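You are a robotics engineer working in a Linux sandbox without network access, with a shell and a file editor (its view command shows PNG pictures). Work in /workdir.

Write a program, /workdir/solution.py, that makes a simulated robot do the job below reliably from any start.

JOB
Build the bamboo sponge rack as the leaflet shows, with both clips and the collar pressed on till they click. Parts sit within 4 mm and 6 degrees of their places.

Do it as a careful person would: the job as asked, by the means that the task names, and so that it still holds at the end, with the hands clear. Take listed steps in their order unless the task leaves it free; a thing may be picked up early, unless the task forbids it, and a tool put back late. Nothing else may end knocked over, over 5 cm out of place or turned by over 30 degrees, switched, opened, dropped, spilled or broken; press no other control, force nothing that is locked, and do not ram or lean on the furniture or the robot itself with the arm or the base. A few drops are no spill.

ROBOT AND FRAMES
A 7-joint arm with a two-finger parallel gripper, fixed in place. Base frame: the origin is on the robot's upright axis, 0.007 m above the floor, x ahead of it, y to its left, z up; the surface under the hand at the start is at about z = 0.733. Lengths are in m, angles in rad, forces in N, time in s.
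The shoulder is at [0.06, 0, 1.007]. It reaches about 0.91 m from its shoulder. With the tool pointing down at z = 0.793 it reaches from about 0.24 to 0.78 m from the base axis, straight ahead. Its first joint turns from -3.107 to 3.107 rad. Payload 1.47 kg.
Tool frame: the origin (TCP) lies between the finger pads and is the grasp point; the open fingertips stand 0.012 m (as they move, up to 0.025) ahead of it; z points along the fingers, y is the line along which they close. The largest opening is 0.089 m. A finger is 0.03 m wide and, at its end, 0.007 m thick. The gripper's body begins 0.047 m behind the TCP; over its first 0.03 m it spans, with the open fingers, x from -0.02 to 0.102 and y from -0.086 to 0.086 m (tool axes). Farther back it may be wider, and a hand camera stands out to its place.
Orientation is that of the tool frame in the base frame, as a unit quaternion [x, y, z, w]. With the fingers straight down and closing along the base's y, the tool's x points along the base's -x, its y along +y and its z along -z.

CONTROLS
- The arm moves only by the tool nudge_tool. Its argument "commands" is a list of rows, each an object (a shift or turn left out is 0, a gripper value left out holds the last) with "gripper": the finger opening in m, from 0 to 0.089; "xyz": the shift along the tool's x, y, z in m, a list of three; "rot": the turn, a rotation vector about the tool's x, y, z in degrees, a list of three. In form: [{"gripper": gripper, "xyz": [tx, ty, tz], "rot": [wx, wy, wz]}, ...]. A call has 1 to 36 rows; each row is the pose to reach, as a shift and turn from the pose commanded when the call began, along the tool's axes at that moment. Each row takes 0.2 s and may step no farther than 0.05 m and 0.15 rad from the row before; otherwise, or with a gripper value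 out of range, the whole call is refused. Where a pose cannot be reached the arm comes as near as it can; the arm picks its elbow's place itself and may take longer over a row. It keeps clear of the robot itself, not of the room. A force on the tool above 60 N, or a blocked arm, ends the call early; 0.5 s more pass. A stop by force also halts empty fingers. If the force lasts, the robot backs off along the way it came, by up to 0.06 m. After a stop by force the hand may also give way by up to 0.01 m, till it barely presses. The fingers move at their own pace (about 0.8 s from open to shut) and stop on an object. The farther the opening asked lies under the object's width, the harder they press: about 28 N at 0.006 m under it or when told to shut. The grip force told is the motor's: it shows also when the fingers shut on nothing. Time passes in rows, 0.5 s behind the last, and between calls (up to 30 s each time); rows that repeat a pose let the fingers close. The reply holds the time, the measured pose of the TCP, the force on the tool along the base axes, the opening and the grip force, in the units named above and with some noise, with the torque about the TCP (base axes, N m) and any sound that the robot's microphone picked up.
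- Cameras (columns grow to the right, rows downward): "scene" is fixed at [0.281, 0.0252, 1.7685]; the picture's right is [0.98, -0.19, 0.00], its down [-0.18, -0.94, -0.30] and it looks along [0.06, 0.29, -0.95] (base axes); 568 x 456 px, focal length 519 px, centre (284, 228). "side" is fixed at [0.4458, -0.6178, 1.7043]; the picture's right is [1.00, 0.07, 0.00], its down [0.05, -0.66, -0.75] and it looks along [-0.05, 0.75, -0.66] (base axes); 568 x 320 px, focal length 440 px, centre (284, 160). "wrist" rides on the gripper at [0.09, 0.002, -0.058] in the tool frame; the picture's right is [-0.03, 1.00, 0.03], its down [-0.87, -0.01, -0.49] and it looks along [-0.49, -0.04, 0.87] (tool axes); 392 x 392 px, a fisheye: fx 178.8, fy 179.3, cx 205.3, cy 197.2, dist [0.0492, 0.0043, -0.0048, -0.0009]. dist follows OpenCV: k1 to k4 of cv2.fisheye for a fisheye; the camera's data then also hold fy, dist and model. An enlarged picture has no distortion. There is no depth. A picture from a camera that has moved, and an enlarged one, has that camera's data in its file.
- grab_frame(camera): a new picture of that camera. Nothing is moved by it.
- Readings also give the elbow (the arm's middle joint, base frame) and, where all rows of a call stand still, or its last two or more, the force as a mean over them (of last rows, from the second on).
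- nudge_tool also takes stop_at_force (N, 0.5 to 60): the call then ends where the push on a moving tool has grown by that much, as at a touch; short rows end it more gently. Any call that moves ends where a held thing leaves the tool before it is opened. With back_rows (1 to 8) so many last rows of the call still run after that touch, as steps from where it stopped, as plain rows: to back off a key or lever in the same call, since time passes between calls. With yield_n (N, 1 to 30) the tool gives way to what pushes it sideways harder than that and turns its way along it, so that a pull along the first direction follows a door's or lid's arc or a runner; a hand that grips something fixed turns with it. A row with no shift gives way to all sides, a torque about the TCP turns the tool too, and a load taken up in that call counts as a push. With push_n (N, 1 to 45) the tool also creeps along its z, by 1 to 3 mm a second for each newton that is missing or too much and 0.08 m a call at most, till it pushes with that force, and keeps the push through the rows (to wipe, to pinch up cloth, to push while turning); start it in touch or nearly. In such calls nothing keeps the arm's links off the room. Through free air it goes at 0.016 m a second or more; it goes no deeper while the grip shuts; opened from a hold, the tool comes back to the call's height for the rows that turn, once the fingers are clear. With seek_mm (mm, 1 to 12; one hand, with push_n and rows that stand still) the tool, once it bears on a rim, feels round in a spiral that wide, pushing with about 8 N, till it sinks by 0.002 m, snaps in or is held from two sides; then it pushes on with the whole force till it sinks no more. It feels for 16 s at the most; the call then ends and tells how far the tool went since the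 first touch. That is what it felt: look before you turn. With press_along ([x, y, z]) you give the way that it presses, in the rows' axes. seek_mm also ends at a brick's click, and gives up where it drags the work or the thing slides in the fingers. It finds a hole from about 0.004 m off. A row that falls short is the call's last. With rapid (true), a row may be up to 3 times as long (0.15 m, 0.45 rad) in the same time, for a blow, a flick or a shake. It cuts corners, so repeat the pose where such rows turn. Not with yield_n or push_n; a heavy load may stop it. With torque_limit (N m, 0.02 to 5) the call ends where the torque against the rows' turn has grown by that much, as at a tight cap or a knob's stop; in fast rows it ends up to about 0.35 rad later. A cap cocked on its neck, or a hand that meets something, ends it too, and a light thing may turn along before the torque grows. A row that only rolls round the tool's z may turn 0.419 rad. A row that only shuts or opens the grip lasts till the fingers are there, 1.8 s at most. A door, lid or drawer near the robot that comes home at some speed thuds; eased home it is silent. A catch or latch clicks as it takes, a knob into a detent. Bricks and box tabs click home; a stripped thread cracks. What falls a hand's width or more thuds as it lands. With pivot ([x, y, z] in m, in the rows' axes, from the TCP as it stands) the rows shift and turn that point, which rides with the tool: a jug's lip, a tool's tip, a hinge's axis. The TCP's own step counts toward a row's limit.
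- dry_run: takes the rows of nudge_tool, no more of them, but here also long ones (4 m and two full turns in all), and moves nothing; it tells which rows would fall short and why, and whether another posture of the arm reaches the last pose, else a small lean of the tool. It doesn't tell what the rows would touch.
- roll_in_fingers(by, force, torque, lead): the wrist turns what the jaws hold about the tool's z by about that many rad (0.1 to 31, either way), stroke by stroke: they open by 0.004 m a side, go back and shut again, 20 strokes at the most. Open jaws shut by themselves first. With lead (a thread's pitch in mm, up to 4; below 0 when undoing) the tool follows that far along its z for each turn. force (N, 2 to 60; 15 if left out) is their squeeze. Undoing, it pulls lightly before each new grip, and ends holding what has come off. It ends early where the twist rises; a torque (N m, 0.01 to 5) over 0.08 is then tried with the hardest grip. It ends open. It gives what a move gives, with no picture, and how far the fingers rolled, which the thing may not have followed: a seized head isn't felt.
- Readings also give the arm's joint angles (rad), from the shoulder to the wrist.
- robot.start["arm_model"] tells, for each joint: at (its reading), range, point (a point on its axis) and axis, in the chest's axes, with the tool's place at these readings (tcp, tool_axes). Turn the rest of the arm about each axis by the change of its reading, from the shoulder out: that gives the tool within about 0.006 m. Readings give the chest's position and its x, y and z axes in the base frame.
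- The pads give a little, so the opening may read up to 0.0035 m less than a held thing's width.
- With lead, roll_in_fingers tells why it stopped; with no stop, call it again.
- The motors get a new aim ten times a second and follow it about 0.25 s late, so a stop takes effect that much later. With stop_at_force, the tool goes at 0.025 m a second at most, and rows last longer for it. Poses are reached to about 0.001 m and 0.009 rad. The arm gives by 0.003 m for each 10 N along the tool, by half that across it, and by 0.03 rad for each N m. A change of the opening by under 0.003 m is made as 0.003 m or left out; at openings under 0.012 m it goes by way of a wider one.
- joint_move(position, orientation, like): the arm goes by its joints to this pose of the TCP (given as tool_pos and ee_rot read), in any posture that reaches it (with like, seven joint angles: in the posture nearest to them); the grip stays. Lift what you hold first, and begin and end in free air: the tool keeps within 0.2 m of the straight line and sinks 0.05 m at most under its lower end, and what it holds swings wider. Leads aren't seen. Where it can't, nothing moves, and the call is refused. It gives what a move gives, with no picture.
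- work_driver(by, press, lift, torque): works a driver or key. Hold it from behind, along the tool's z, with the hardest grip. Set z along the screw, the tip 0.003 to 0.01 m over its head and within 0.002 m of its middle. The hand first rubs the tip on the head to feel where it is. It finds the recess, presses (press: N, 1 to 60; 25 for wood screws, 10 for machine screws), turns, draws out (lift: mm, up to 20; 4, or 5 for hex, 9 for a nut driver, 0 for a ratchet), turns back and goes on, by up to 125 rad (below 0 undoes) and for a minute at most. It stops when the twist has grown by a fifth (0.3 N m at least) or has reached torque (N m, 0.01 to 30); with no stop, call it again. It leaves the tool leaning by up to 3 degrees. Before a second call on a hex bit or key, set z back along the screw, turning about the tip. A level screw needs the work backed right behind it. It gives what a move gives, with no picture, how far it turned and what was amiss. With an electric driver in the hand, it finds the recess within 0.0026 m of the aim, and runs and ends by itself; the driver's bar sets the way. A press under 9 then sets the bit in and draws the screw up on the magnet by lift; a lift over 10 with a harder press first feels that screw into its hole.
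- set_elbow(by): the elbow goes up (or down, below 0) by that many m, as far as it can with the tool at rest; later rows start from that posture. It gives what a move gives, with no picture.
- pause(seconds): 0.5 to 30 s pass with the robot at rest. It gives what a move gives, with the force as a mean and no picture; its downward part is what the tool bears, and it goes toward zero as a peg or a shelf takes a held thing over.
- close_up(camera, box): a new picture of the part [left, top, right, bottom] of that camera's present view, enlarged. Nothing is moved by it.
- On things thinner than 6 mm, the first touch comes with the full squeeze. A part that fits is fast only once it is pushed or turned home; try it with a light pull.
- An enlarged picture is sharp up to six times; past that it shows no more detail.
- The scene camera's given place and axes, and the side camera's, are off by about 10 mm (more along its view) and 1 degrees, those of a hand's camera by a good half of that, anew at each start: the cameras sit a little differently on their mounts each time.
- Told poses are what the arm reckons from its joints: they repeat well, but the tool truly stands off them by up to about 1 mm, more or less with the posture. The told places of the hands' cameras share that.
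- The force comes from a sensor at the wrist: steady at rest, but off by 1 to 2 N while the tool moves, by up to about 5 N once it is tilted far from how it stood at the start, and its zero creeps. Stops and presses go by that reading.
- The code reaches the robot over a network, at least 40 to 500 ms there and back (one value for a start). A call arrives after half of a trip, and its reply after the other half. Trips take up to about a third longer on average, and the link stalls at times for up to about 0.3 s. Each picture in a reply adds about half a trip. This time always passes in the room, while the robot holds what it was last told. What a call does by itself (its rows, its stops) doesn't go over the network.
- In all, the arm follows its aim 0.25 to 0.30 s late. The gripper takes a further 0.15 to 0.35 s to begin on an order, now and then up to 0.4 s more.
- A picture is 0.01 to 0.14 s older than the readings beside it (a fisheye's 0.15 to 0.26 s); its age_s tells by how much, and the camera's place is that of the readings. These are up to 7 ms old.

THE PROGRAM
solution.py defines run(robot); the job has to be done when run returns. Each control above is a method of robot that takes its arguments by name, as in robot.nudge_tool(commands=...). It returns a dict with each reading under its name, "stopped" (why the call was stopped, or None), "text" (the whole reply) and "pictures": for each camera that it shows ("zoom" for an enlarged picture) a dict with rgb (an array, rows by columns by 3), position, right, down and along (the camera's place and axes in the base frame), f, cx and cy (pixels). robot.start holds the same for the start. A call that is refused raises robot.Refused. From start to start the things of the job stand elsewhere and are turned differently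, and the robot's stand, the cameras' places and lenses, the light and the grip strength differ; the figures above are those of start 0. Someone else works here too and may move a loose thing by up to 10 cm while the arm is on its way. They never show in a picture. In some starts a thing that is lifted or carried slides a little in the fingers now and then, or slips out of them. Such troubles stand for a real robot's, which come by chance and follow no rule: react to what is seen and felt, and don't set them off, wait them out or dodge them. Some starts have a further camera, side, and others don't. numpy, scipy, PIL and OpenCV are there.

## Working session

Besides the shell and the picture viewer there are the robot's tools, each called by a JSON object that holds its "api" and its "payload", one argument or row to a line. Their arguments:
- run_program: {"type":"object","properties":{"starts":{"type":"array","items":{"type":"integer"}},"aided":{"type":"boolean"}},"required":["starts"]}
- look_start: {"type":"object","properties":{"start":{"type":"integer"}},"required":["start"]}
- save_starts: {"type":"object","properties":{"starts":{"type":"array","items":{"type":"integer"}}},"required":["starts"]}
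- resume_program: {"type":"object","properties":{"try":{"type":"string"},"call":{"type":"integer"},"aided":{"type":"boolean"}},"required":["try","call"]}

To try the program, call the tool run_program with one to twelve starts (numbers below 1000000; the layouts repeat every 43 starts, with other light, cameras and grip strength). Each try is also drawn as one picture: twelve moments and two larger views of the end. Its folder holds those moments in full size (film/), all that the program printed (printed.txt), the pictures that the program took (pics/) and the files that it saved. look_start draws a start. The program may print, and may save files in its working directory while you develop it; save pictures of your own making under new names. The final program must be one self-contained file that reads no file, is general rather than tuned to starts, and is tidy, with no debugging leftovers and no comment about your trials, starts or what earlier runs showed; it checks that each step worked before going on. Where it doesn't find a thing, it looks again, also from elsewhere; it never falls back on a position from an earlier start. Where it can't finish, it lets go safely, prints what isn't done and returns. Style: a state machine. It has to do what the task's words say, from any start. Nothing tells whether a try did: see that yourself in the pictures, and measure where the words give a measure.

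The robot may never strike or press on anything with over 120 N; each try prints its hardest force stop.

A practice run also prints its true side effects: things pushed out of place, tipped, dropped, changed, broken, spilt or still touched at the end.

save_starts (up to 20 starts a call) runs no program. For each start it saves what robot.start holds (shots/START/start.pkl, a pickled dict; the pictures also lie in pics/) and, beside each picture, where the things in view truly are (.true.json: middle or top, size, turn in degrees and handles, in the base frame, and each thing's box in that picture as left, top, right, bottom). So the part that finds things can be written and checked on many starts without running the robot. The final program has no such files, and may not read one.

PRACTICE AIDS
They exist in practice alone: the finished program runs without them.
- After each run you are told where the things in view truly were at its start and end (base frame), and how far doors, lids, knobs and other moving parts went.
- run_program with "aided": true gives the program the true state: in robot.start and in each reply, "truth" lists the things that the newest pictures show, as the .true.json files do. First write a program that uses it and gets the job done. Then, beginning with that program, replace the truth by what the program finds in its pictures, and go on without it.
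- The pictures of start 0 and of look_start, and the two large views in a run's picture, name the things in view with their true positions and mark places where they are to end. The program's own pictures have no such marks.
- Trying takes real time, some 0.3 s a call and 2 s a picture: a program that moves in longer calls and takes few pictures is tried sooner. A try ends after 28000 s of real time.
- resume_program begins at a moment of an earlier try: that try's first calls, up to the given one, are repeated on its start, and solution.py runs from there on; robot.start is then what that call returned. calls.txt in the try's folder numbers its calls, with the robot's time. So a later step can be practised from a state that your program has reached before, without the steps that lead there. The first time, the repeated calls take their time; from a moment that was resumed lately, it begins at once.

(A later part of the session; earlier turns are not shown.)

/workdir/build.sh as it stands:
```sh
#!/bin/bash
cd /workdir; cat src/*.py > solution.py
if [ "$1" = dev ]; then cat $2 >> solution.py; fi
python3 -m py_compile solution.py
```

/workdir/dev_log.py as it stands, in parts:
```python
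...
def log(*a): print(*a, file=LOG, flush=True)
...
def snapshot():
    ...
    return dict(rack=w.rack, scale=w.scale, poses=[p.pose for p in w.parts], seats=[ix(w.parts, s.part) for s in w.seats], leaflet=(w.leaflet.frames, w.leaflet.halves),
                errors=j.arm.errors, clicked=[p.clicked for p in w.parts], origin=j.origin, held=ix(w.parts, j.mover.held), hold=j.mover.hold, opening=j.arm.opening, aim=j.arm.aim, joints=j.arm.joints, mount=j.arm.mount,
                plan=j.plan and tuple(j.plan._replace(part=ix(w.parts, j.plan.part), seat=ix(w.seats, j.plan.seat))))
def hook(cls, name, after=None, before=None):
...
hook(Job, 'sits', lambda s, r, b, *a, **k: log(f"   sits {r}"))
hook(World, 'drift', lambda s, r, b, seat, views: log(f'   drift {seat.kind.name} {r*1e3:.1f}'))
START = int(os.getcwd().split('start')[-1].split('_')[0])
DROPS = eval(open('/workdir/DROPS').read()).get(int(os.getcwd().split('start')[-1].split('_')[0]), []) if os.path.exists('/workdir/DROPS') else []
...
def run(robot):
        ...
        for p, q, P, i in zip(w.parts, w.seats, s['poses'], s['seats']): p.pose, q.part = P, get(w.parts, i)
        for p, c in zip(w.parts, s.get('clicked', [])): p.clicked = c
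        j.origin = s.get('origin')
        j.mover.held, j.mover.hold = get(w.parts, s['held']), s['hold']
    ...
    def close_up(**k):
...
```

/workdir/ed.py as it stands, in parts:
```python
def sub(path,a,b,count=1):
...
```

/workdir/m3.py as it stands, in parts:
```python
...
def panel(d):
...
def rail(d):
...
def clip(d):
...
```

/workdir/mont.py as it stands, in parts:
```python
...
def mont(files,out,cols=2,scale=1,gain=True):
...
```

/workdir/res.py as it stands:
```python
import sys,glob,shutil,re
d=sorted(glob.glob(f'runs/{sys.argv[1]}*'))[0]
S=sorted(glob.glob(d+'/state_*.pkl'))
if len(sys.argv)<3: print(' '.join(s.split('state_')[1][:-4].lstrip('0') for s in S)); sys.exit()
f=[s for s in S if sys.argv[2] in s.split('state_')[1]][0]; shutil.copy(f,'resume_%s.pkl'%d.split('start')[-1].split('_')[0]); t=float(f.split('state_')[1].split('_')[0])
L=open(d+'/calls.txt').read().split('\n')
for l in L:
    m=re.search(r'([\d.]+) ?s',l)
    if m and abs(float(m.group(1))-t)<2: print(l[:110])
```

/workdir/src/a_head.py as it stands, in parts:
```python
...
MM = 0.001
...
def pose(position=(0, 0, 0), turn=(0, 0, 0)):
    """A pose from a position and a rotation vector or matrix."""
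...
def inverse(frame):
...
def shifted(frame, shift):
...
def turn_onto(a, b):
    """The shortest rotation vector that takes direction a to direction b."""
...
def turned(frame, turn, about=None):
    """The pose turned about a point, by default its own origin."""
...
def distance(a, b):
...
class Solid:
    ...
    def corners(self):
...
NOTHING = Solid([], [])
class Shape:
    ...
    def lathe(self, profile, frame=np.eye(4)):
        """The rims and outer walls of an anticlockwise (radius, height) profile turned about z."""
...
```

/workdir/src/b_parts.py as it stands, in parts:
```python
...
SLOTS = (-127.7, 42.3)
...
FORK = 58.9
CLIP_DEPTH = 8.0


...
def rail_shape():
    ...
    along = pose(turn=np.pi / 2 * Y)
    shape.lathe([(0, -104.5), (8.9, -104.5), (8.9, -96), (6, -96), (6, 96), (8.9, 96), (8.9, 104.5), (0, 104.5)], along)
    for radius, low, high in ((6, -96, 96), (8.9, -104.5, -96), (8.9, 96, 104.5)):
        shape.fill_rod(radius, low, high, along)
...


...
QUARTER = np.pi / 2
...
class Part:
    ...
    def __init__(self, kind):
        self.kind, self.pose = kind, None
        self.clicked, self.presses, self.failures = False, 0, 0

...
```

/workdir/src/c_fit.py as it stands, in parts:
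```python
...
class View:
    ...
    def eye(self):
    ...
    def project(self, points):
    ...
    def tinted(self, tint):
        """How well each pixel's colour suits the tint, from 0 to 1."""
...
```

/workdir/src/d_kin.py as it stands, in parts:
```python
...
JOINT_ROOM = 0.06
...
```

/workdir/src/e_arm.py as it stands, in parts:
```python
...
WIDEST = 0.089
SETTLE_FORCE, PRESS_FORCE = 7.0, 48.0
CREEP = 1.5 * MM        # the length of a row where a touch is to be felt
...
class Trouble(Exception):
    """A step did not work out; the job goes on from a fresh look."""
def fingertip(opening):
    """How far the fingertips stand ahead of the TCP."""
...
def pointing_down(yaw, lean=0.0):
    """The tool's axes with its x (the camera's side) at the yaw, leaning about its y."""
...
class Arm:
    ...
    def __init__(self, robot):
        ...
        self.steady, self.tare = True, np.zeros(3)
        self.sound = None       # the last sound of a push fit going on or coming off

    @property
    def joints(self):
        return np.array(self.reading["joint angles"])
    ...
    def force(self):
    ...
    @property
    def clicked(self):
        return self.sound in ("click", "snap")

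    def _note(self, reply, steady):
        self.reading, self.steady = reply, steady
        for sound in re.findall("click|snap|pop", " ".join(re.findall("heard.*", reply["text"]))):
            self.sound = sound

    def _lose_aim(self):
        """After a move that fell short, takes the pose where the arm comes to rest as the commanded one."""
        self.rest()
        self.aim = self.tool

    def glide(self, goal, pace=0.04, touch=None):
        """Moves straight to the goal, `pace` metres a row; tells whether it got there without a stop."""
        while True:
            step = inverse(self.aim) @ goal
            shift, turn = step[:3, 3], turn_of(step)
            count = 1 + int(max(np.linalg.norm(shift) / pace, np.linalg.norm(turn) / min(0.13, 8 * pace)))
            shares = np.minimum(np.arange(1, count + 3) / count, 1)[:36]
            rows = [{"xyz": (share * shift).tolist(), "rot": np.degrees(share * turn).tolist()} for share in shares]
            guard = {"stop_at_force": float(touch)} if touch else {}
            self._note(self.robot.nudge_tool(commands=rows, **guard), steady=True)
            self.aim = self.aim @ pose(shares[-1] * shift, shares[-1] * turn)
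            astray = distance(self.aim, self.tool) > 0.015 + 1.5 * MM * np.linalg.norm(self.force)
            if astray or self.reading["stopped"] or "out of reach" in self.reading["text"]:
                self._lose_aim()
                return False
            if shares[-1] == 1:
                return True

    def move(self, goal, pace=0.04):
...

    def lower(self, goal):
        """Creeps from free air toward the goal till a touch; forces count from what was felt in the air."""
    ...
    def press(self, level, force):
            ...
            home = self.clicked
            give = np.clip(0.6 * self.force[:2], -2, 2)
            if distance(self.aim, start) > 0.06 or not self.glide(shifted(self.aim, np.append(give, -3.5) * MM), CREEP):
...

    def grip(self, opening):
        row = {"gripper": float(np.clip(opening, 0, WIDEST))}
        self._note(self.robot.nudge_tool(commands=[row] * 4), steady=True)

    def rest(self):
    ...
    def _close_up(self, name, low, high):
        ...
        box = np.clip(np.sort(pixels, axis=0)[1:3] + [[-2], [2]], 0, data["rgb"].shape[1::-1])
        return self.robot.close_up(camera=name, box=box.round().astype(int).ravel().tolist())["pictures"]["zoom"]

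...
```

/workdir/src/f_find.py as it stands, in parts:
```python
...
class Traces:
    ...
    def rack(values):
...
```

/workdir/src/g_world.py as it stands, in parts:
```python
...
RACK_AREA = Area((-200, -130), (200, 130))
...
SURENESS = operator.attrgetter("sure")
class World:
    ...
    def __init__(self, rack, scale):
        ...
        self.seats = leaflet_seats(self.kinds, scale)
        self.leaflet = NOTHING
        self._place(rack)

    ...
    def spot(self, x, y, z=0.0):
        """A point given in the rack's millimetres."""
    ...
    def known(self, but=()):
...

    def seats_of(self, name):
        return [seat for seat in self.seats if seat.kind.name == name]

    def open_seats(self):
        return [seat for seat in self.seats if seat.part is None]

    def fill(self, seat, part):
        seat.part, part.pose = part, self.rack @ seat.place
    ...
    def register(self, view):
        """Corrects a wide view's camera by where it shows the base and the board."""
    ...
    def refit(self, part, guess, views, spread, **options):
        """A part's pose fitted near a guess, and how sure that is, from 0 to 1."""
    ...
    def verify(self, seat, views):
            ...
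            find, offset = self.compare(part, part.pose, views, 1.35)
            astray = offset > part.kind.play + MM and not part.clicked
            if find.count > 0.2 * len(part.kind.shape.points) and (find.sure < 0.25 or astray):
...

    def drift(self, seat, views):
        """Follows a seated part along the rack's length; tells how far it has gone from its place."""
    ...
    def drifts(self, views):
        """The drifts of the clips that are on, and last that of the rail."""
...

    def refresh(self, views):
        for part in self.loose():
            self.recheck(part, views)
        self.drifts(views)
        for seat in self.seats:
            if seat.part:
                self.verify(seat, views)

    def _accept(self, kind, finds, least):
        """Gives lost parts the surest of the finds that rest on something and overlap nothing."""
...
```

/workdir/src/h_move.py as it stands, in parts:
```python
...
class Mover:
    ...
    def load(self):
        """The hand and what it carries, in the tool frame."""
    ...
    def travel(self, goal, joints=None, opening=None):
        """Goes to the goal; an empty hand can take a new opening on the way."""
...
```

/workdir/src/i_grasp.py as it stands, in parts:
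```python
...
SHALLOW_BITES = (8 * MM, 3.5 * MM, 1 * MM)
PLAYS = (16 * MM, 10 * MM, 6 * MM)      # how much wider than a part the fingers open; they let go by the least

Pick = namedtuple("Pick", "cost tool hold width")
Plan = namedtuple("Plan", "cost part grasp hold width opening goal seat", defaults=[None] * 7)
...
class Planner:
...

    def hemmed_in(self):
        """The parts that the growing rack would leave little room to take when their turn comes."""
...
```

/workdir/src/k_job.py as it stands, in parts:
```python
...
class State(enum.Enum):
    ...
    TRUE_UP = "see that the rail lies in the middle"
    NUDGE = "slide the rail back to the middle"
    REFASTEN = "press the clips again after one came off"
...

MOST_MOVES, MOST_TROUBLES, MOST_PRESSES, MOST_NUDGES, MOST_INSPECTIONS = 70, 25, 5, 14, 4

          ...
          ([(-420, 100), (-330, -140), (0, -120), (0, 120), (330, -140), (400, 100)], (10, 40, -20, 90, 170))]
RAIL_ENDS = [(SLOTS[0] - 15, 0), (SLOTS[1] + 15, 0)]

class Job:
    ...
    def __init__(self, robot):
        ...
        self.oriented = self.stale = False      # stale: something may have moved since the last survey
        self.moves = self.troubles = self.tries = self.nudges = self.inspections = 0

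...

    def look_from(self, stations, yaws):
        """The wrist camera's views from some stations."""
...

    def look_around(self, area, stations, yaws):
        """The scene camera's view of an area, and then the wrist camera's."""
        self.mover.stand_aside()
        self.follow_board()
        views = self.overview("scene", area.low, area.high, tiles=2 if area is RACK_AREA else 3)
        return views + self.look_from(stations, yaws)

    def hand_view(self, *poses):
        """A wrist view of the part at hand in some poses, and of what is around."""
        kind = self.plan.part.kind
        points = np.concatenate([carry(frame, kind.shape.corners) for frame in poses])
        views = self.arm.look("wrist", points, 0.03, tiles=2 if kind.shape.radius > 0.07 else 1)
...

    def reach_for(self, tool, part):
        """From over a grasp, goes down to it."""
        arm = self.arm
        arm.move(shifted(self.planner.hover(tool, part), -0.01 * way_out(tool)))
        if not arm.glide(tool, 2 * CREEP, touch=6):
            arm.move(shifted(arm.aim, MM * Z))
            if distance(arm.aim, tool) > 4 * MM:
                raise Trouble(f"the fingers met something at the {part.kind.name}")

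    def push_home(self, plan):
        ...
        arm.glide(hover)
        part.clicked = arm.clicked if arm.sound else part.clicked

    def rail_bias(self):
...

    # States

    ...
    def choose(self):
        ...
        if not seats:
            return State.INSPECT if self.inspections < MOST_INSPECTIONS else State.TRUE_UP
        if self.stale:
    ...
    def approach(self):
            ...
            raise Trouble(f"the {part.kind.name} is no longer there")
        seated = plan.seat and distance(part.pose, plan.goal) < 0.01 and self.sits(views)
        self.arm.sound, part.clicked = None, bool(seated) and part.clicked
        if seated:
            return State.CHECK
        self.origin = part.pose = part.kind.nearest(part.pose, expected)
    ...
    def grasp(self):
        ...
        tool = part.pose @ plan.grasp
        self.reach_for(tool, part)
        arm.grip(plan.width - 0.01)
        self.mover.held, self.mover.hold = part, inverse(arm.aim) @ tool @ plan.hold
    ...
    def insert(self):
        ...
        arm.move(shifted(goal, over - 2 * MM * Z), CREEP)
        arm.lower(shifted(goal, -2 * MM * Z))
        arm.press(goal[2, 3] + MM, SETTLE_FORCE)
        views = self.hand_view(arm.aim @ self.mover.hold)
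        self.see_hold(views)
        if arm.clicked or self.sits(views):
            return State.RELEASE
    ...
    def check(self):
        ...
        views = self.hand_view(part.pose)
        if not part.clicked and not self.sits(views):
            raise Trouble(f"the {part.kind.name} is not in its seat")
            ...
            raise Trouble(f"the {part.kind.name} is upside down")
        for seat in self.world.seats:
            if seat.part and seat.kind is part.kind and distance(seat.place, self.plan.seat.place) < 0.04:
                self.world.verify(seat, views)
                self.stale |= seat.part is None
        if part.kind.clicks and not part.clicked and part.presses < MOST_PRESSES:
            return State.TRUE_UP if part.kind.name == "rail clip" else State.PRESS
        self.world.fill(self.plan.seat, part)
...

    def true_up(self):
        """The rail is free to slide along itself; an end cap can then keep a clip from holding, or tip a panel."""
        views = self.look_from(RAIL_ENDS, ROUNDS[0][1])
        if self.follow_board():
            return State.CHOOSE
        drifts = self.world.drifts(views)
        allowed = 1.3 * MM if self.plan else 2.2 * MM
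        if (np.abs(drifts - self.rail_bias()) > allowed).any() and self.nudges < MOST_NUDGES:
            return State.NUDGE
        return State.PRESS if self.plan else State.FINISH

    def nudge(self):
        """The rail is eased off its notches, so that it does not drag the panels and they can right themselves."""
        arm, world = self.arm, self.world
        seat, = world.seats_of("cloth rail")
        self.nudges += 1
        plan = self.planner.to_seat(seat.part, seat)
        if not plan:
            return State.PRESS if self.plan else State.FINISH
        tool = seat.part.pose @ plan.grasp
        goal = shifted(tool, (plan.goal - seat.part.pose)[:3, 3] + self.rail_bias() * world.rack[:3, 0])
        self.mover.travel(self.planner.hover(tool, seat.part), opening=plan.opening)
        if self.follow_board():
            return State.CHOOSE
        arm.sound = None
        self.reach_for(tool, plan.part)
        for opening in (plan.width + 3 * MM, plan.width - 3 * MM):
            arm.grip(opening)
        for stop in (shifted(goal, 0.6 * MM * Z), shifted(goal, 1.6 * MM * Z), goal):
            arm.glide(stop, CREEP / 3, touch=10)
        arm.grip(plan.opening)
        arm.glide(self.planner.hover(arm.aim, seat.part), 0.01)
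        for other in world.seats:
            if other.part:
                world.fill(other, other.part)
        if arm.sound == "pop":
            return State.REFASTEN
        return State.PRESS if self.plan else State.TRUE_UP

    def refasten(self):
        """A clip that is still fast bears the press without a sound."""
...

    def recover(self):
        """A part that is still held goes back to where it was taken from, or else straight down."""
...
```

```bash
cd /workdir && cat > nu.sh <<'E'
#!/bin/bash
# nu.sh RUN : true-up / nudge / press history
for f in runs/$1*/log.txt; do echo -n "${f:5:13}: "; awk '/^== /{s=$2; if(s=="TRUE_UP")printf " T%d(",$6; if(s=="NUDGE")printf " N"; if(s=="PRESS")printf " P"; if(s=="REFASTEN")printf " REF"; if(s=="INSPECT")printf " INSP"; if(s=="FINISH")printf " FIN"} s=="TRUE_UP"&&/drift rail clip/{printf "%s ",$NF} s=="TRUE_UP"&&/drift cloth/{printf "r%s)",$NF} /heard: snap/{printf "+snap"} /heard: pop/{printf "+POP"} /CLOSEUP/{printf "+CU"} END{print ""}' $f; done
E
chmod +x nu.sh; ./nu.sh 028; ./nu.sh 029; awk '/== NUDGE/{c++; p=1} /== (TRUE|REF|PRESS)/{p=0} p&&c==4' runs/028_start7/log.txt | cut -c1-125
```

```text
028_start7/lo:  INSP T894(-0.6 -6.1 r1.8) N+POP REF+snap+POP T1018(-0.5 r-3.9) N P+snap INSP T1115(-0.6 0.5 r9.0) N T1165(-0.3 0.4 r9.2) N T1212(-0.3 0.3 r9.2) N T1259(-0.3 0.3 r9.2) N T1305(-0.4 0.4 r9.2) N T1352(-0.3 0.3 r9.3) N T1399(2.6 0.3 r-5.8) N T1445(-0.5 0.2 r-1.8) FIN
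029_start8/lo:  T464(r3.1) N P+snap T568(-0.1 r-0.1) P+snap P+snap INSP T825(-0.2 -5.5 r8.0) N+POP REF+snap INSP T949(-0.1 -6.7 r0.4) N T989(0.2 -4.7 r7.6) N T1030(-0.4 -6.1 r3.5) N T1071(6.1 0.0 r8.2) N T1112(6.1 -0.0 r0.2) N T1149(5.6 0.0 r8.3) N T1191(6.0 0.2 r8.5) N T1231(5.8 0.3 r7.8) N T1272(6.1 0.3 r0.2) N T1311(4.6 -0.5 r-0.5) N T1349(4.1 -0.2 r0.5) N T1387(2.9 -0.3 r8.4) N T1428(5.8 -0.2 r8.1) FIN
== NUDGE real 346 sim 1175.8
      t 1181.9 at [ 56.3 -42.2 262.7] F [-0.9  0.7  0.1] w 27.4  ['stops so far: 1']
      t 1185.1 at [-31.2  55.9 204.6] F [-0.6 -0.1  0.9] w 27.4  ['stops so far: 1']
      t 1186.2 at [-31.3  56.1 204. ] F [-0.1  0.2  0.5] w 27.4  ['stops so far: 1']
      t 1187.5 at [-31.2  56.  204.1] F [-0.3  0.1  0.6] w 27.4  ['stops so far: 1']
   view 31 scene (456, 568)
   board [0.53, 0.55, 0.23, 0.38, 0.18, 0.16, 0.13] 
      t 1190.0 at [-30.9  55.3 193.8] F [-0.4  0.3  0.5] w 27.4  ['stops so far: 1']
      t 1194.5 at [-31.1  56.  148.9] F [-0.3  0.3  0.3] w 27.4  ['stops so far: 1']
      t 1196.6 at [-31.1  56.  148.9] F [-0.1  0.4  0.4] w 14.4  ['stops so far: 1']
      t 1198.9 at [-31.1  56.  148.8] F [-0.1  0.4  0.5] w 11.0  ['stops so far: 1']
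      t 1204.1 at [-39.7  55.7 149.9] F [ 1.6 -0.7  0.5] w 11.0  ['stops so far: 1']
      t 1206.0 at [-39.8  55.7 149.9] F [ 1.3 -0.7  0.6] w 11.0  ['stops so far: 1']
      t 1208.1 at [-39.6  55.8 149.1] F [ 0.9 -0.6  1.2] w 11.0  ['stops so far: 1']
      t 1210.2 at [-40.3  55.8 148.9] F [-0.4  0.3  0.5] w 27.4  ['stops so far: 1']
      t 1212.6 at [-40.3  55.6 204.3] F [0.  0.2 0.4] w 27.4  ['stops so far: 1']
```

```bash
cd /workdir && cat > /tmp/t2.py <<'E'
import sys; sys.path.insert(0,'/workdir')
from sv import *
import re
ims=[]
for a in sys.argv[1:]:
    r,k=a.split(':'); L=open(f'runs/{r}/log.txt').read().split('== TRUE_UP')[int(k)].split('== ')[0]
    ns=list(map(int,re.findall(r'view (\d+) wrist',L))); w=getv(r,ns[0])[2]; V=[getv(r,n)[0] for n in ns]
    for v,e in zip(V,(-1,1)):
        w.register(v); print(carry(inverse(w.rack@w.seats[6].place),v.eye)*1e3,end=' ')
        p=carry(w.rack@w.seats[6].place,np.array([e*97,0,0])*MM*w.scale); u=v.project(p); size=260; k=size/2/(28*MM*v.focal/carry(inverse(v.camera),p)[2])
        im=cv2.warpAffine(v.rgb,np.c_[k*np.eye(2),size/2-k*u],(int(size),)*2,flags=cv2.INTER_CUBIC).astype(float); im=(np.clip(im/np.percentile(im,99),0,1)*255).astype('uint8')
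        for x in (96,104.5):
            for y in (-13,13): cv2.circle(im,tuple((k*(v.project(carry(w.rack@w.seats[6].place,np.array([e*x,y,0])*MM*w.scale))-u)+size/2).astype(int)),2,(255,0,0),-1)
        ims.append(im)
mont(ims,'/tmp/m.png',6,1,False)
E
python3 /tmp/t2.py 028_start7:1 028_start7:3 028_start7:5 029_start8:3 029_start8:4 029_start8:8
```

```text
[-90.46 -42.37 231.26] [ 97.33 -42.55 230.9 ] [-91.74 -42.85 231.18] [ 98.53 -43.08 230.39] [-91.11 -42.96 231.83] [ 98.45 -42.75 230.58] [-74.48  15.58 225.3 ] [112.56  17.04 224.24] [-75.28  14.41 225.44] [113.62  16.29 224.44] [-75.13  14.6  225.96] [113.85  16.21 224.48] 
```

View /tmp/m.png

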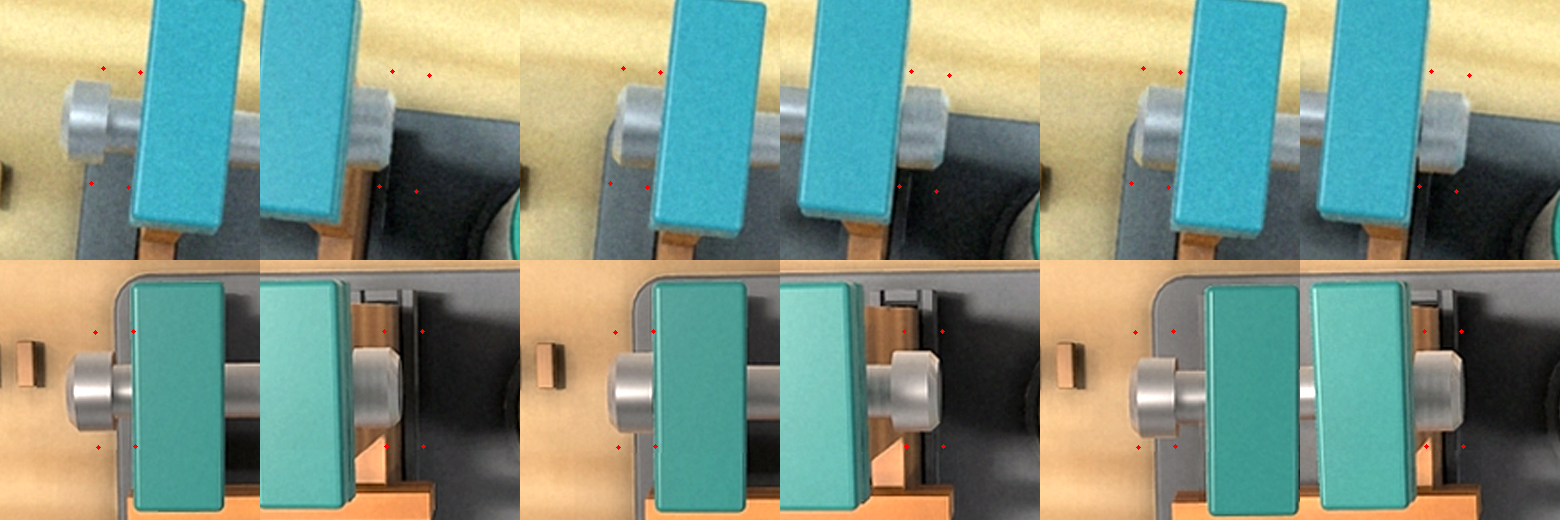

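```bash
cd /workdir && python3 -c "
import json,glob
f=glob.glob('shots/0/pics/*scene.true.json')[0]; d=json.load(open(f)); print(str(d)[:600])"; grep -n "def panel_shape" -A20 src/b_parts.py | cut -d- -f2-; grep -n "^def turned" -A8 src/a_head.py; python3 res.py 029_start8 | tr ' ' '\n' | tail -4; tail -4 runs/029_start8/calls.txt; grep -n "== " runs/029_start8/log.txt | tail -3
```

```text
{'time_s': 0.0, 'things': [{'name': 'end panel', 'centre': [0.562, 0.23, 0.813], 'size': [0.01, 0.152, 0.136], 'yaw': 129.0, 'tilt': 0, 'foot_top_z': [0.745, 0.881], 'box': [373, 228, 427, 294]}, {'name': 'end panel', 'centre': [0.592, 0.192, 0.813], 'size': [0.01, 0.152, 0.136], 'yaw': 129.0, 'tilt': 0, 'foot_top_z': [0.745, 0.881], 'box': [393, 243, 448, 310]}, {'name': 'slat', 'centre': [0.283, 0.493, 0.756], 'size': [0.201, 0.009, 0.021], 'yaw': -141.0, 'tilt': 0, 'foot_top_z': [0.745, 0.766], 'box': [204, 131, 271, 204]}, {'name': 'slat', 'centre': [0.257, 0.525, 0.756], 'size': [0.201, 0
60:def panel_shape():
    shape = Shape(3.0)
    outline = [(-77.8, -70), (77.8, -70), (77.8, 68), (76, 69.9), (FORK + 8.3, 69.9), (FORK + 6.5, 68),
               (FORK + 6.5, 49), (FORK - 6.5, 49), (FORK - 6.5, 68), (FORK - 8.3, 69.9), (40, 69.9), (40, -20.2)]
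    for y in NOTCHES:
        outline += [(y + 6.9, -20.2), (y + 4.9, -22.2), (y + 4.9, -28.2),
                    (y - 4.9, -28.2), (y - 4.9, -22.2), (y - 6.9, -20.2)]
        shape.fill((-5, y + 5.9, -28.2), (5, y + 22.1, -20.2))
    shape.prism(outline + [(-77.8, -20.2)], -5, 5, (Y, Z, X))
    shape.fill((-5, -77.8, -28.2), (5, -71.9, -20.2))
    shape.fill((-5, -77.8, -70), (5, 77.8, -28.2))
    shape.fill((-5, 40, -28.2), (5, 77.8, 49))
    shape.fill((-5, 40, 49), (5, FORK - 6.5, 69))
    shape.fill((-5, FORK + 6.5, 49), (5, 77.8, 69))
    return shape


def slat_shape():
    shape = Shape(3.0)
    outline = [(-102.9, -11)]
    for x in (-85, 85):
67:def turned(frame, turn, about=None):
68-    """The pose turned about a point, by default its own origin."""
69-    about = frame[:3, 3] if about is None else about
70-    return pose(about, turn) @ pose(-about) @ frame
71-
72-
73-def distance(a, b):
74-    return float(np.linalg.norm(a[:3, 3] - b[:3, 3]))
75-
810.9_CHOOSE
810.9_INSPECT
936.5_CHOOSE
936.5_INSPECT
997 1438.6 s close_up
998 1438.8 s close_up
999 1439.0 s close_up
1000 1443.5 s joint_move
815:== NUDGE real 1072 sim 1396.4
831:== TRUE_UP real 1101 sim 1428.5
844:== FINISH real 1112 sim 1438.0
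```

```bash
cd /workdir && cat > /tmp/e.py <<'E'
from ed import sub
sub('e_arm.py','''    def grip(self, opening):
        row = {"gripper": float(np.clip(opening, 0, WIDEST))}
        self._note(self.robot.nudge_tool(commands=[row] * 4), steady=True)
''','''    def grip(self, opening, gently=False):
        steps = int(abs(opening - self.opening) / (3.3 * MM)) if gently else 0
        openings = np.clip([*np.linspace(self.opening, opening, steps + 1)[1:-1], *[opening] * 4], 0, WIDEST)
        self._note(self.robot.nudge_tool(commands=[{"gripper": float(width)} for width in openings]), steady=True)
''')
s=open('src/g_world.py').read()
a=s.index('    def drift(self'); b=s.index('    def refresh(self')
s=s[:a]+'''    def clip_drift(self, seat, views):
        """Follows a clip whose panel may lean; tells how far it is from its place, along the rack."""
        part, place = seat.part, self.rack @ seat.place
        find = max((self.refit(part, place @ pose(slide * MM * X), views, [MM] * 3 + [0.01] * 3)
                    for slide in range(-8, 9, 2)), key=SURENESS)
        drift = (inverse(place) @ find.pose)[0, 3] if find.sure > 0.3 else 0.0
        part.pose = place @ pose(drift * X)
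        return drift

    def rail_drift(self, views):
        """How far the rail has slid along itself, by where its caps end against the wood behind them."""
        place, slides = self.rack @ self.rail.place, np.linspace(-10, 10, 101) * MM
        steps = np.zeros(len(slides))
        for view in views:
            side = np.sign(carry(inverse(place), view.eye)[0])
            for past, y in itertools.product(np.linspace(-4, 4, 16), (-4, -2, 0, 2, 4)):
                point = np.array([side * (RAIL_END + past), y, 0]) * self.scale * MM
                pixels = np.float32(view.project(carry(place, point + slides[:, None] * X)))
                steps += np.sign(past) * cv2.remap(view.tinted("wood"), pixels[None], None, cv2.INTER_LINEAR)[0] / 40
        return slides[steps.argmax()] if steps.max() > 0.3 * len(views) else 0.0

'''+s[b:]
s=s.replace('''        self.drifts(views)
        for seat in self.seats:
            if seat.part:
''','''        for seat in self.seats:
            if seat.part:
                if seat in self.clips:
                    self.clip_drift(seat, views)
''').replace('''    def seats_of(self, name):
        return [seat for seat in self.seats if seat.kind.name == name]

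''','').replace('''        self.leaflet = NOTHING
''','''        self.rail, *self.clips = [seat for seat in self.seats if "rail" in seat.kind.name]
        self.leaflet = NOTHING
''')
open('src/g_world.py','w').write(s)
sub('b_parts.py','CLIP_DEPTH = 8.0\n','RAIL_END = 104.5\nCLIP_DEPTH = 8.0\n')
sub('b_parts.py','''    shape.lathe([(0, -104.5), (8.9, -104.5), (8.9, -96), (6, -96), (6, 96), (8.9, 96), (8.9, 104.5), (0, 104.5)], along)
    for radius, low, high in ((6, -96, 96), (8.9, -104.5, -96), (8.9, 96, 104.5)):''','''    half = [(6, 96), (8.9, 96), (8.9, RAIL_END), (0, RAIL_END)]
    shape.lathe([(radius, -height) for radius, height in half[::-1]] + half, along)
    for radius, low, high in ((6, -96, 96), (8.9, -RAIL_END, -96), (8.9, 96, RAIL_END)):''')
E
PYTHONPATH=. python3 /tmp/e.py
python3 res.py 029_start8 936.5_INSPECT >/dev/null
cp dev_log.py /tmp/dev_x.py; sed -i "s/hook(World, 'drift'/hook(World, 'clip_drift'/" dev_log.py /tmp/dev_x.py; cat >> /tmp/dev_x.py <<'E'
def measure(j, tag):
    w, views = j.world, []
    for side in (-1, 1):
        x = np.mean(SLOTS) + side * RAIL_END
        if j.mover.view(w.spot(x, -22, 310), 0, (90, 60, 120, 0, 180), (25, 35, 15, 45)):
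            views += j.overview("wrist", (x - 130, -90), (x + 130, 150), tiles=2)
    c = [w.clip_drift(s, views) * 1e3 for s in w.clips]; r = w.rail_drift(views) * 1e3
    T = j.arm.robot.grab_frame(camera='wrist')['truth']; T = T['things'] if isinstance(T, dict) else T
    xs = lambda n: sorted(carry(inverse(w.rack @ w.rail.place), np.array(t['centre']))[0] * 1e3 for t in T if t['name'] == n)
    print(tag, j.arm.sound, 't', round(j.arm.reading['time_s']), 'seen', np.array([*c, r]), 'true', np.array([x - np.sign(x) * 85 * w.scale for x in xs('rail clip')] + xs('cloth rail'))); j.arm.sound = None
    return r * MM
def gauge(j, side):
    w, arm = j.world, j.arm; t = np.radians(15); place = w.rack @ w.rail.place
    A = carry(place, np.array([side * RAIL_END, 0, 3]) * w.scale * MM); B = carry(place, np.array([side * (85 - 9.15), 0, 23.7]) * w.scale * MM)
    R = (w.rack @ pose(turn=side * t * Y))[:3, :3] @ pointing_down(QUARTER)
    width = abs((A - B) @ R[:, 1]); u = R[:, 1] * np.sign((A - B) @ R[:, 1])
    tool = pose(A - u * width / 2 + R[:, 2] * (1.7 * MM - fingertip(width)), R)
    j.mover.travel(tool @ pose(-0.05 * Z), opening=width + 0.022)
    arm.glide(tool, 2 * CREEP, touch=5); arm.grip(width, True); arm.grip(width + 0.022); arm.glide(tool @ pose(-0.05 * Z), 0.01)
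def twist(j, d, strokes=(1, -1, 1, -1, 1, -1, 0), lift=0.7, angle=.25):
    w, arm = j.world, j.arm; seat = w.rail; plan = j.planner.to_seat(seat.part, seat); tool = seat.part.pose @ plan.grasp
    j.mover.travel(j.planner.hover(tool, seat.part), opening=plan.opening); j.reach_for(tool, seat.part); arm.grip(plan.width - 3 * MM, True)
    way = w.rack[:3, 0]; arm.glide(shifted(tool, lift * MM * Z), CREEP)
    for k, s in enumerate(strokes):
        arm.glide(shifted(turned(tool, s * angle * way, seat.part.pose[:3, 3]), lift * MM * Z + d * way * min(1, (k + .5) / 4.5)), 0.006)
    arm.glide(shifted(tool, d * way), CREEP); arm.grip(plan.opening); arm.glide(j.planner.hover(arm.aim, seat.part), 0.01)
def inspect(j):
    r = measure(j, 'first')
    if START == 8:
        twist(j, -r); r = measure(j, 'twist')
    if START == 4:
        twist(j, -r); r = measure(j, 'twist')
    gauge(j, -1); r = measure(j, 'gaugeL')
    gauge(j, 1); r = measure(j, 'gaugeR')
    twist(j, 1.5 * MM - r); r = measure(j, 'twist+1.5')
    twist(j, -1.5 * MM - r); r = measure(j, 'twist-1.5')
    return State.DONE
Job.inspect = inspect
E
./build.sh dev /tmp/dev_x.py
```

```text
(no output)
```

{"api": "resume_program", "payload": {
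  "try": "025_start7",
  "call": 501,
  "aided": true
}}

```text
start 7: the program ran to its end; ended at 1070 s after 120 calls; force stops 0; side effects: none; picture: runs/030_start7/film.png
truly, at the start (base frame, m): end panel middle [0.594, 0.264, 0.809], turned 136.0 degrees; end panel middle [0.628, 0.231, 0.809], turned 136.0 degrees; slat middle [0.295, 0.488, 0.753], turned -134.0 degrees; slat middle [0.267, 0.515, 0.753], turned -134.0 degrees; slat middle [0.238, 0.543, 0.753], turned -134.0 degrees; slat middle [0.21, 0.571, 0.753], turned -134.0 degrees; cloth rail middle [0.141, 0.632, 0.745], turned 25.0 degrees; brush holder middle [0.761, 0.175, 0.787], turned 162.0 degrees; scourer holder middle [0.652, 0.164, 0.762], turned 116.0 degrees; rail clip middle [0.483, 0.143, 0.75], turned 81.0 degrees; rail clip middle [0.572, 0.137, 0.75], turned 153.0 degrees; brush collar middle [0.56, 0.061, 0.751], turned -75.0 degrees; rack base middle [0.422, 0.352, 0.757], turned -44.0 degrees
truly, at the end (base frame, m): end panel middle [0.335, 0.436, 0.822], turned -44.0 degrees; end panel middle [0.45, 0.324, 0.822], turned -44.0 degrees; slat middle [0.404, 0.392, 0.798], turned -44.0 degrees; slat middle [0.386, 0.373, 0.798], turned 136.0 degrees; slat middle [0.368, 0.354, 0.798], turned 136.0 degrees; slat middle [0.349, 0.335, 0.798], turned 136.0 degrees; cloth rail middle [0.43, 0.421, 0.874], turned -44.0 degrees; brush holder middle [0.527, 0.308, 0.801], turned 160.0 degrees; scourer holder middle [0.47, 0.249, 0.775], turned 114.0 degrees; rail clip middle [0.374, 0.476, 0.889], turned 136.0 degrees; rail clip middle [0.489, 0.364, 0.889], turned 136.0 degrees; brush collar middle [0.527, 0.308, 0.847], turned -74.0 degrees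; rack base middle [0.422, 0.352, 0.757], turned -44.0 degrees; rack parts board middle [0.429, 0.359, 0.744], turned -44.0 degrees; rack leaflet middle [0.579, 0.62, 0.863], turned -41.0 degrees
first None t 886 seen [-0.6 -5.6 -6.4] true [-1.5 -6.3 -7.1]
gaugeL None t 918 seen [0.3 0.5 0.8] true [-0.8 -0.6  0. ]
gaugeR None t 950 seen [-0.2  0.6 -0.6] true [-0.8 -0.6 -0.7]
twist+1.5 None t 1009 seen [0.4 0.6 1.2] true [-0.1 -0.6  0. ]
twist-1.5 None t 1068 seen [ 0.1  0.  -0.2] true [-0.1 -0.6 -2.1]
real 205 troubles 0 open 0
```

```bash
cd /workdir && python3 - <<'E'
s=open('/tmp/dev_x.py').read()
a=s.index('def inspect(j):')
s=s[:a]+'''def inspect(j):
    r = measure(j, 'first')
    for side in (1, -1, 1) if START == 4 else (-1, 1):
        gauge(j, side); r = measure(j, f'gauge{side}')
    return State.DONE
Job.inspect = inspect
'''
open('/tmp/dev_x.py','w').write(s)
E
./build.sh dev /tmp/dev_x.py
```

```text
(no output)
```

{"api": "resume_program", "payload": {
  "try": "025_start4",
  "call": 499,
  "aided": true
}}

```text
start 4: the program ran to its end; ended at 946 s after 73 calls; force stops 0; side effects: none; picture: runs/031_start4/film.png
truly, at the start (base frame, m): end panel middle [0.583, 0.178, 0.81], turned 120.0 degrees; end panel middle [0.607, 0.136, 0.81], turned 120.0 degrees; slat middle [0.435, 0.501, 0.753], turned 31.0 degrees; slat middle [0.35, 0.499, 0.753], turned -148.0 degrees; slat middle [0.315, 0.551, 0.753], turned -150.0 degrees; slat middle [0.279, 0.597, 0.753], turned -152.0 degrees; cloth rail middle [0.213, 0.643, 0.745], turned -126.0 degrees; brush holder middle [0.701, 0.123, 0.788], turned -115.0 degrees; scourer holder middle [0.475, 0.039, 0.763], turned -34.0 degrees; rail clip middle [0.533, 0.06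, 0.75], turned 82.0 degrees; rail clip middle [0.612, 0.282, 0.75], turned -147.0 degrees; brush collar middle [0.506, -0.042, 0.751], turned -71.0 degrees; rack base middle [0.44, 0.313, 0.758], turned -60.0 degrees; rack parts board middle [0.448, 0.317, 0.744], turned -60.0 degrees
truly, at the end (base frame, m): end panel middle [0.379, 0.42, 0.823], turned -60.0 degrees; end panel middle [0.461, 0.278, 0.823], turned -60.0 degrees; slat middle [0.365, 0.318, 0.799], turned -60.0 degrees; slat middle [0.435, 0.358, 0.799], turned 120.0 degrees; slat middle [0.412, 0.344, 0.799], turned 120.0 degrees; slat middle [0.388, 0.331, 0.799], turned 120.0 degrees; cloth rail middle [0.469, 0.377, 0.876], turned 120.0 degrees; brush holder middle [0.529, 0.239, 0.802], turned -92.0 degrees; scourer holder middle [0.457, 0.198, 0.776], turned -19.0 degrees; rail clip middle [0.51, 0.306, 0.892], turned 120.0 degrees; rail clip middle [0.428, 0.449, 0.892], turned -60.0 degrees; brush collar middle [0.529, 0.239, 0.848], turned -18.0 degrees; rack base middle [0.44, 0.313, 0.758], turned -60.0 degrees; rack parts board middle [0.448, 0.317, 0.744], turned -60.0 degrees; rack leaflet middle [0.67, 0.56, 0.863], turned -57.0 degrees
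first None t 856 seen [1.6 1.  6.6] true [ 1.1 -0.1  5.6]
gauge1 snap t 885 seen [-0.7  0.8  0.6] true [-1.1 -0.1 -0.2]
gauge-1 None t 914 seen [-0.6  0.8  0.8] true [-1.1 -0.1 -0.2]
gauge1 None t 942 seen [-0.7  0.9  0.6] true [-1.1 -0.1 -0.2]
real 712 troubles 0 open 0
```

```bash
cd /workdir && for f in runs/025_start{4,14,53,7}/log.txt; do awk '/^== /{s=$2} /PLAN/{p=$2" "$3} /heard/{print FILENAME, $2, p, s, $NF, $(NF-1)}' $f | cut -c10-100; done; grep -n -B3 -A2 heard runs/031_start4/log.txt | cut -c1-100
```

```text
start4/log.txt 611.0 rail clip INSERT snap'] ['heard:
start4/log.txt 667.7 rail clip INSERT snap'] ['heard:
start4/log.txt 837.2 brush collar PRESS snap'] ['heard:
start14/log.txt 481.4 rail clip INSERT snap'] ['heard:
start14/log.txt 522.8 rail clip INSERT snap'] ['heard:
start14/log.txt 676.2 brush collar PRESS snap'] ['heard:
start53/log.txt 446.5 rail clip INSERT snap'] ['heard:
start53/log.txt 487.3 rail clip INSERT snap'] ['heard:
start53/log.txt 626.2 brush collar PRESS snap'] ['heard:
start7/log.txt 564.8 rail clip PRESS snap'] ['heard:
start7/log.txt 599.1 rail clip CARRY one'] measured
start7/log.txt 698.1 rail clip PRESS snap'] ['heard:
start7/log.txt 870.8 brush collar PRESS snap'] ['heard:
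11-      t 861.2 at [ 59.5 -76.2 208.8] F [ 1.2  0.3 -0.1] w 54.0  
12-      t 863.3 at [ 63.2  57.  210.2] F [ 0.   0.  -0.1] w 54.0  
13-      t 868.0 at [ 50.1  56.9 162. ] F [ 1.1  0.  -0.5] w 54.0  
14:      t 870.9 at [ 50.2  56.8 162.1] F [0.7 0.3 0. ] w 32.0  ['heard: pop']
15:      t 873.2 at [ 50.2  56.8 162.1] F [ 0.8  0.2 -0.3] w 54.0  ['heard: snap']
16-      t 875.6 at [ 63.   56.5 210.5] F [ 0.5  0.6 -0.4] w 54.0  
17-      t 878.0 at [-141.6  -76.5  206.4] F [1.3 0.3 0.2] w 54.0  
```

```bash
cd /workdir && cat > /tmp/e.py <<'E'
from ed import sub
def between(f,a,b,new):
    s=open('src/'+f).read(); i=s.index(a); j=s.index(b,i); open('src/'+f,'w').write(s[:i]+new+s[j:])
sub('e_arm.py','''        self.sound = None       # the last sound of a push fit going on or coming off''','''        self.clicks = 0     # how many push fits were heard to go on, less those heard to come off''')
between('e_arm.py','''    @property
    def clicked(self):''','    def _lose_aim','''    def _listen(self, reply):
        for sound in re.findall("click|snap|pop", " ".join(re.findall("heard.*", reply["text"]))):
            self.clicks += -1 if sound == "pop" else 1
        return reply

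    def _note(self, reply, steady):
        self.reading, self.steady = self._listen(reply), steady

''')
between('e_arm.py','    def lower(self, goal):','            give = np.clip','''    def press(self, goal, level, force):
        """Creeps toward the goal till a touch, then presses down in steps, giving way to the side.

        It ends at the force, at the level or one step past a click, and eases off.
        """
        self.tare += self.force
        clicks, home = self.clicks, False
        self.glide(goal, CREEP, touch=6)
        start = self.aim
        while not home and self.force[2] < force and self.tool[2, 3] > level:
            home = self.clicks > clicks
''')
sub('e_arm.py','''        return self.robot.close_up(camera=name, box=box.round().astype(int).ravel().tolist())["pictures"]["zoom"]''','''        reply = self._listen(self.robot.close_up(camera=name, box=box.round().astype(int).ravel().tolist()))
        return reply["pictures"]["zoom"]''')
sub('b_parts.py','self.clicked, self.presses, self.failures = False, 0, 0','self.presses = self.failures = 0')
sub('g_world.py','and not part.clicked','and not part.kind.clicks')
between('g_world.py','    def clip_drift(self','        find = max((self.refit(part, place','''    def clip_drift(self, seat, views):
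        """Follows the clip at a seat, whose panel may lean; tells how far it is from its place, along the rack."""
        part, place = self.occupant(seat), self.rack @ seat.place
        if part is None:
            return 0.0
''')
sub('g_world.py','''by where its caps end against the wood behind them."""''','''by where its caps end against the wood behind them; or None."""''')
sub('g_world.py','0.3 * len(views) else 0.0','0.3 * len(views) else None')
sub('g_world.py','''    def fill(self, seat, part):''','''    def fastened(self):
        return [seat for seat in self.seats if seat.part and seat.kind.clicks]

    def occupant(self, seat):
        """The part that is at a seat, pressed home or not."""
        return next((part for part in self.known()
                     if part.kind is seat.kind and distance(part.pose, self.rack @ seat.place) < 0.012), None)

    def fill(self, seat, part):''')
sub('i_grasp.py','''    def hemmed_in(self):''','''    def calliper(self, side):
        """A pose and an opening that just span one end of the rack, from the rail's cap to inside the clip or panel.

        The hand slants outward, so that one finger reaches down to the cap and the other stays over the rail.
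        """
        world = self.world
        clip, place = world.clips[side > 0], world.rack @ world.rail.place
        x, _, z = np.abs((clip.place - world.rail.place)[:3, 3]) / (world.scale * MM)
        edge = (x - 9.15, 0, z + 7.7) if world.occupant(clip) else (x - 5, 0, z)
        outer, inner = carry(place, np.array([(RAIL_END, 0, 3), edge]) * (side, 1, 1) * world.scale * MM)
        clutter = world.clutter(but=[world.rail.part, world.occupant(clip), clip.on[0].part])
        for lean, yaw in itertools.product((0, 0.2, -0.2, 0.4, -0.4), (QUARTER, -QUARTER)):
            tip = pose(outer, (place @ pose(turn=side * 0.26 * Y))[:3, :3] @ pointing_down(yaw, lean))
            span = carry(inverse(tip), inner)[1]
            tool = tip @ pose((0, span / 2, 1.7 * MM - fingertip(abs(span))))
            (joints,), (room,) = self._postures(tool[None], HOVER)
            if room > JOINT_ROOM and self._crowding(tool, joints, abs(span), clutter, [CALLIPER_PLAY])[0] < np.inf:
                return tool, abs(span)
        return None, 0.0

    def hemmed_in(self):''')
sub('i_grasp.py','''they let go by the least
''','''they let go by the least
CALLIPER_PLAY = 22 * MM
''')
between('k_job.py','    def true_up(self):','    def recover(self):','''    def true_up(self):
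        """The rail is free to slide along itself; a cap can then lift a clip or tip a panel."""
        world, views = self.world, []
        for x, _ in RAIL_ENDS:
            if self.mover.view(world.spot(x, -22, 310), 0, ROUNDS[0][1], leans=(25, 35, 15, 45)):
                views += self.overview("wrist", (x - 130, -90), (x + 130, 150), tiles=2)
        if self.follow_board():
            return State.CHOOSE
        drift = world.rail_drift(views)
        if drift is None:
            self.side, needed = (-1) ** self.nudges, self.nudges < 2
        else:
            juts = {side: side * drift + max(0.0, -side * world.clip_drift(seat, views))
                    for side, seat in zip((-1, 1), world.clips)}
            self.side = max(juts, key=juts.get)
            needed = juts[self.side] > (1.2 + 0.6 * self.nudges) * MM and self.nudges < MOST_NUDGES
        if needed:
            return State.NUDGE
        return State.REFASTEN if self.arm.clicks < len(world.fastened()) else self.sequel

    def nudge(self):
        arm = self.arm
        self.nudges += 1
        tool, span = self.planner.calliper(self.side)
        if span:
            hover = shifted(tool, HOVER * way_out(tool))
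            self.mover.travel(hover, opening=span + CALLIPER_PLAY)
            if self.follow_board():
                return State.CHOOSE
            if arm.glide(tool, 2 * CREEP, touch=6) or distance(arm.aim, tool) < 2 * MM:
                arm.grip(span, gently=True)
                arm.grip(span + CALLIPER_PLAY)
            arm.glide(hover, 0.01)
        return State.TRUE_UP

    def refasten(self):
        """It is not to be heard which clip came off; one that is still fast bears the press without a sound."""
        seats = self.world.fastened()
        for seat in seats:
            if self.arm.clicks < len(seats) and (plan := self.planner.to_seat(seat.part, seat)):
                self.push_home(plan)
        self.arm.clicks = max(self.arm.clicks, len(seats))
        return State.TRUE_UP

    def press(self):
        if not self.clicked():
            self.plan.part.presses += 1
            self.push_home(self.plan)
        else:
            self.hover_over(self.plan)
        return State.CHECK

    def inspect(self):
        self.inspections += 1
        self.world.refresh(self.look_around(RACK_AREA, RAIL_ENDS, ROUNDS[0][1]))
        return State.SURVEY if self.world.open_seats() else self.after_truing(State.FINISH)

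''')
between('k_job.py','    def reach_for(self','    # States','''    def clicked(self):
        """Tells whether the part at hand has been heard to go home."""
        return self.plan.part.kind.clicks and self.arm.clicks > len(self.world.fastened())

    def hover_over(self, plan):
        """Goes over a part in its seat, with the fingers set for pressing it."""
        part = plan.part
        self.mover.travel(self.planner.hover(plan.goal @ inverse(plan.hold), part),
                          opening=part.kind.press_opening * self.world.scale)
        if self.follow_board():
            raise Trouble("the board has been moved")

    def push_home(self, plan):
        """Presses on a part in its seat with the fingertips."""
        arm, part = self.arm, plan.part
        self.hover_over(plan)
        hover = arm.aim
        top = part.pose[:3, 3] + (part.kind.shape.corners[:, 2].max() + fingertip(arm.opening)) * Z
        tool = pose(top, turned(hover, turn_onto(hover[:3, 2], -Z))[:3, :3])
        arm.move(shifted(tool, 0.02 * Z))
        arm.press(shifted(tool, -3 * MM * Z), tool[2, 3] - part.kind.entry, PRESS_FORCE)
        arm.glide(shifted(tool, 0.02 * Z), 0.01)
        arm.move(hover)

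    def after_truing(self, state):
        """The state to go to in order to come to the given one with the rail in the middle."""
        self.sequel, self.nudges = state, 0
        return State.TRUE_UP if self.world.rail.part and any(map(self.world.occupant, self.world.clips)) else state

''')
sub('k_job.py','''        self.reach_for(tool, part)
''','''        arm.move(shifted(self.planner.hover(tool, part), -0.01 * way_out(tool)))
        if not arm.glide(tool, 2 * CREEP, touch=6):
            arm.move(shifted(arm.aim, MM * Z))
            if distance(arm.aim, tool) > 4 * MM:
                raise Trouble(f"the fingers met something at the {part.kind.name}")
''')
between('k_job.py','        seated = plan.seat and','            return State.CHECK','''        if plan.seat and distance(part.pose, plan.goal) < 0.01 and (self.clicked() or self.sits(views)):
''')
sub('k_job.py','''        arm.lower(shifted(goal, -2 * MM * Z))
        arm.press(goal[2, 3] + MM, SETTLE_FORCE)''','''        arm.press(shifted(goal, -2 * MM * Z), goal[2, 3] + MM, SETTLE_FORCE)''')
sub('k_job.py','if arm.clicked or self.sits','if self.clicked() or self.sits')
sub('k_job.py','''        part.clicked = arm.clicked
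''','')
sub('k_job.py','if not part.clicked and not self.sits(views)','if not self.clicked() and not self.sits(views)')
between('k_job.py','        if part.kind.clicks and not part.clicked','    def true_up','''        if part.kind.clicks and not self.clicked() and part.presses < MOST_PRESSES:
            return self.after_truing(State.PRESS) if self.plan.seat in self.world.clips else State.PRESS
        if part.kind.clicks and not self.clicked():
            print(f"Not sure: a {part.kind.name} is in its place, but was not heard to click.")
        self.world.fill(self.plan.seat, part)
        return self.after_truing(State.CHOOSE)

''')
sub('k_job.py','''        for seat in self.world.seats:
            if seat.part is None:
                print(f"Not done: a {seat.kind.name} is not in its place.")
            elif seat.kind.clicks and not seat.part.clicked:
                print(f"Not sure: a {seat.kind.name} is in its place, but was not heard to click.")
''','''        for seat in self.world.open_seats():
            print(f"Not done: a {seat.kind.name} is not in its place.")
''')
sub('k_job.py','MOST_INSPECTIONS else State.TRUE_UP','MOST_INSPECTIONS else self.after_truing(State.FINISH)')
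sub('k_job.py','= 70, 25, 5, 14, 4','= 70, 25, 4, 4, 4')
sub('k_job.py','RAIL_ENDS = [(SLOTS[0] - 15, 0), (SLOTS[1] + 15, 0)]','RAIL_ENDS = [(np.mean(SLOTS) + side * RAIL_END, 0) for side in (-1, 1)]')
sub('k_job.py','''        self.moves = self.troubles''','''        self.sequel = self.side = None          # the state that follows the truing; the end whose cap juts out
        self.moves = self.troubles''')
sub('k_job.py','NUDGE = "slide the rail back to the middle"','NUDGE = "pinch the rail back to the middle"')
between('k_job.py','    def look_from(self','    def hand_view','''    def look_around(self, area, stations, yaws):
        """The scene camera's view of an area, and the wrist camera's from some stations."""
        self.mover.stand_aside()
        self.follow_board()
        views = self.overview("scene", area.low, area.high, tiles=2 if area is RACK_AREA else 3)
        for station in np.array(stations):
            if self.mover.view(self.world.spot(*station), 0.36, yaws):
                views += self.overview("wrist", station - 200, station + 200, tiles=2)
        return views

''')
s=open('dev_log.py').read()
s=s.replace("clicked=[p.clicked for p in w.parts]","clicks=j.arm.clicks").replace("        for p, c in zip(w.parts, s.get('clicked', [])): p.clicked = c\n","        j.arm.clicks = s.get('clicks', sum(s.get('clicked', [])))\n")
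s=s.replace("START = int","hook(World, 'rail_drift', lambda s, r, b, views: log('   drift cloth rail', r and round(r*1e3,1)))\nSTART = int",1)
open('dev_log.py','w').write(s)
E
PYTHONPATH=. python3 /tmp/e.py; ./build.sh dev dev_log.py; grep -n "clicked\|\.sound\|seats_of\|lower(" src/*.py | cut -c1-120
```

```text
src/k_job.py:62:            return getattr(self, state.name.lower())()
src/k_job.py:166:    def clicked(self):
src/k_job.py:256:        if plan.seat and distance(part.pose, plan.goal) < 0.01 and (self.clicked() or self.sits(views))
src/k_job.py:298:        if self.clicked() or self.sits(views):
src/k_job.py:327:        if not self.clicked() and not self.sits(views):
src/k_job.py:335:        if part.kind.clicks and not self.clicked() and part.presses < MOST_PRESSES:
src/k_job.py:337:        if part.kind.clicks and not self.clicked():
src/k_job.py:387:        if not self.clicked():
```

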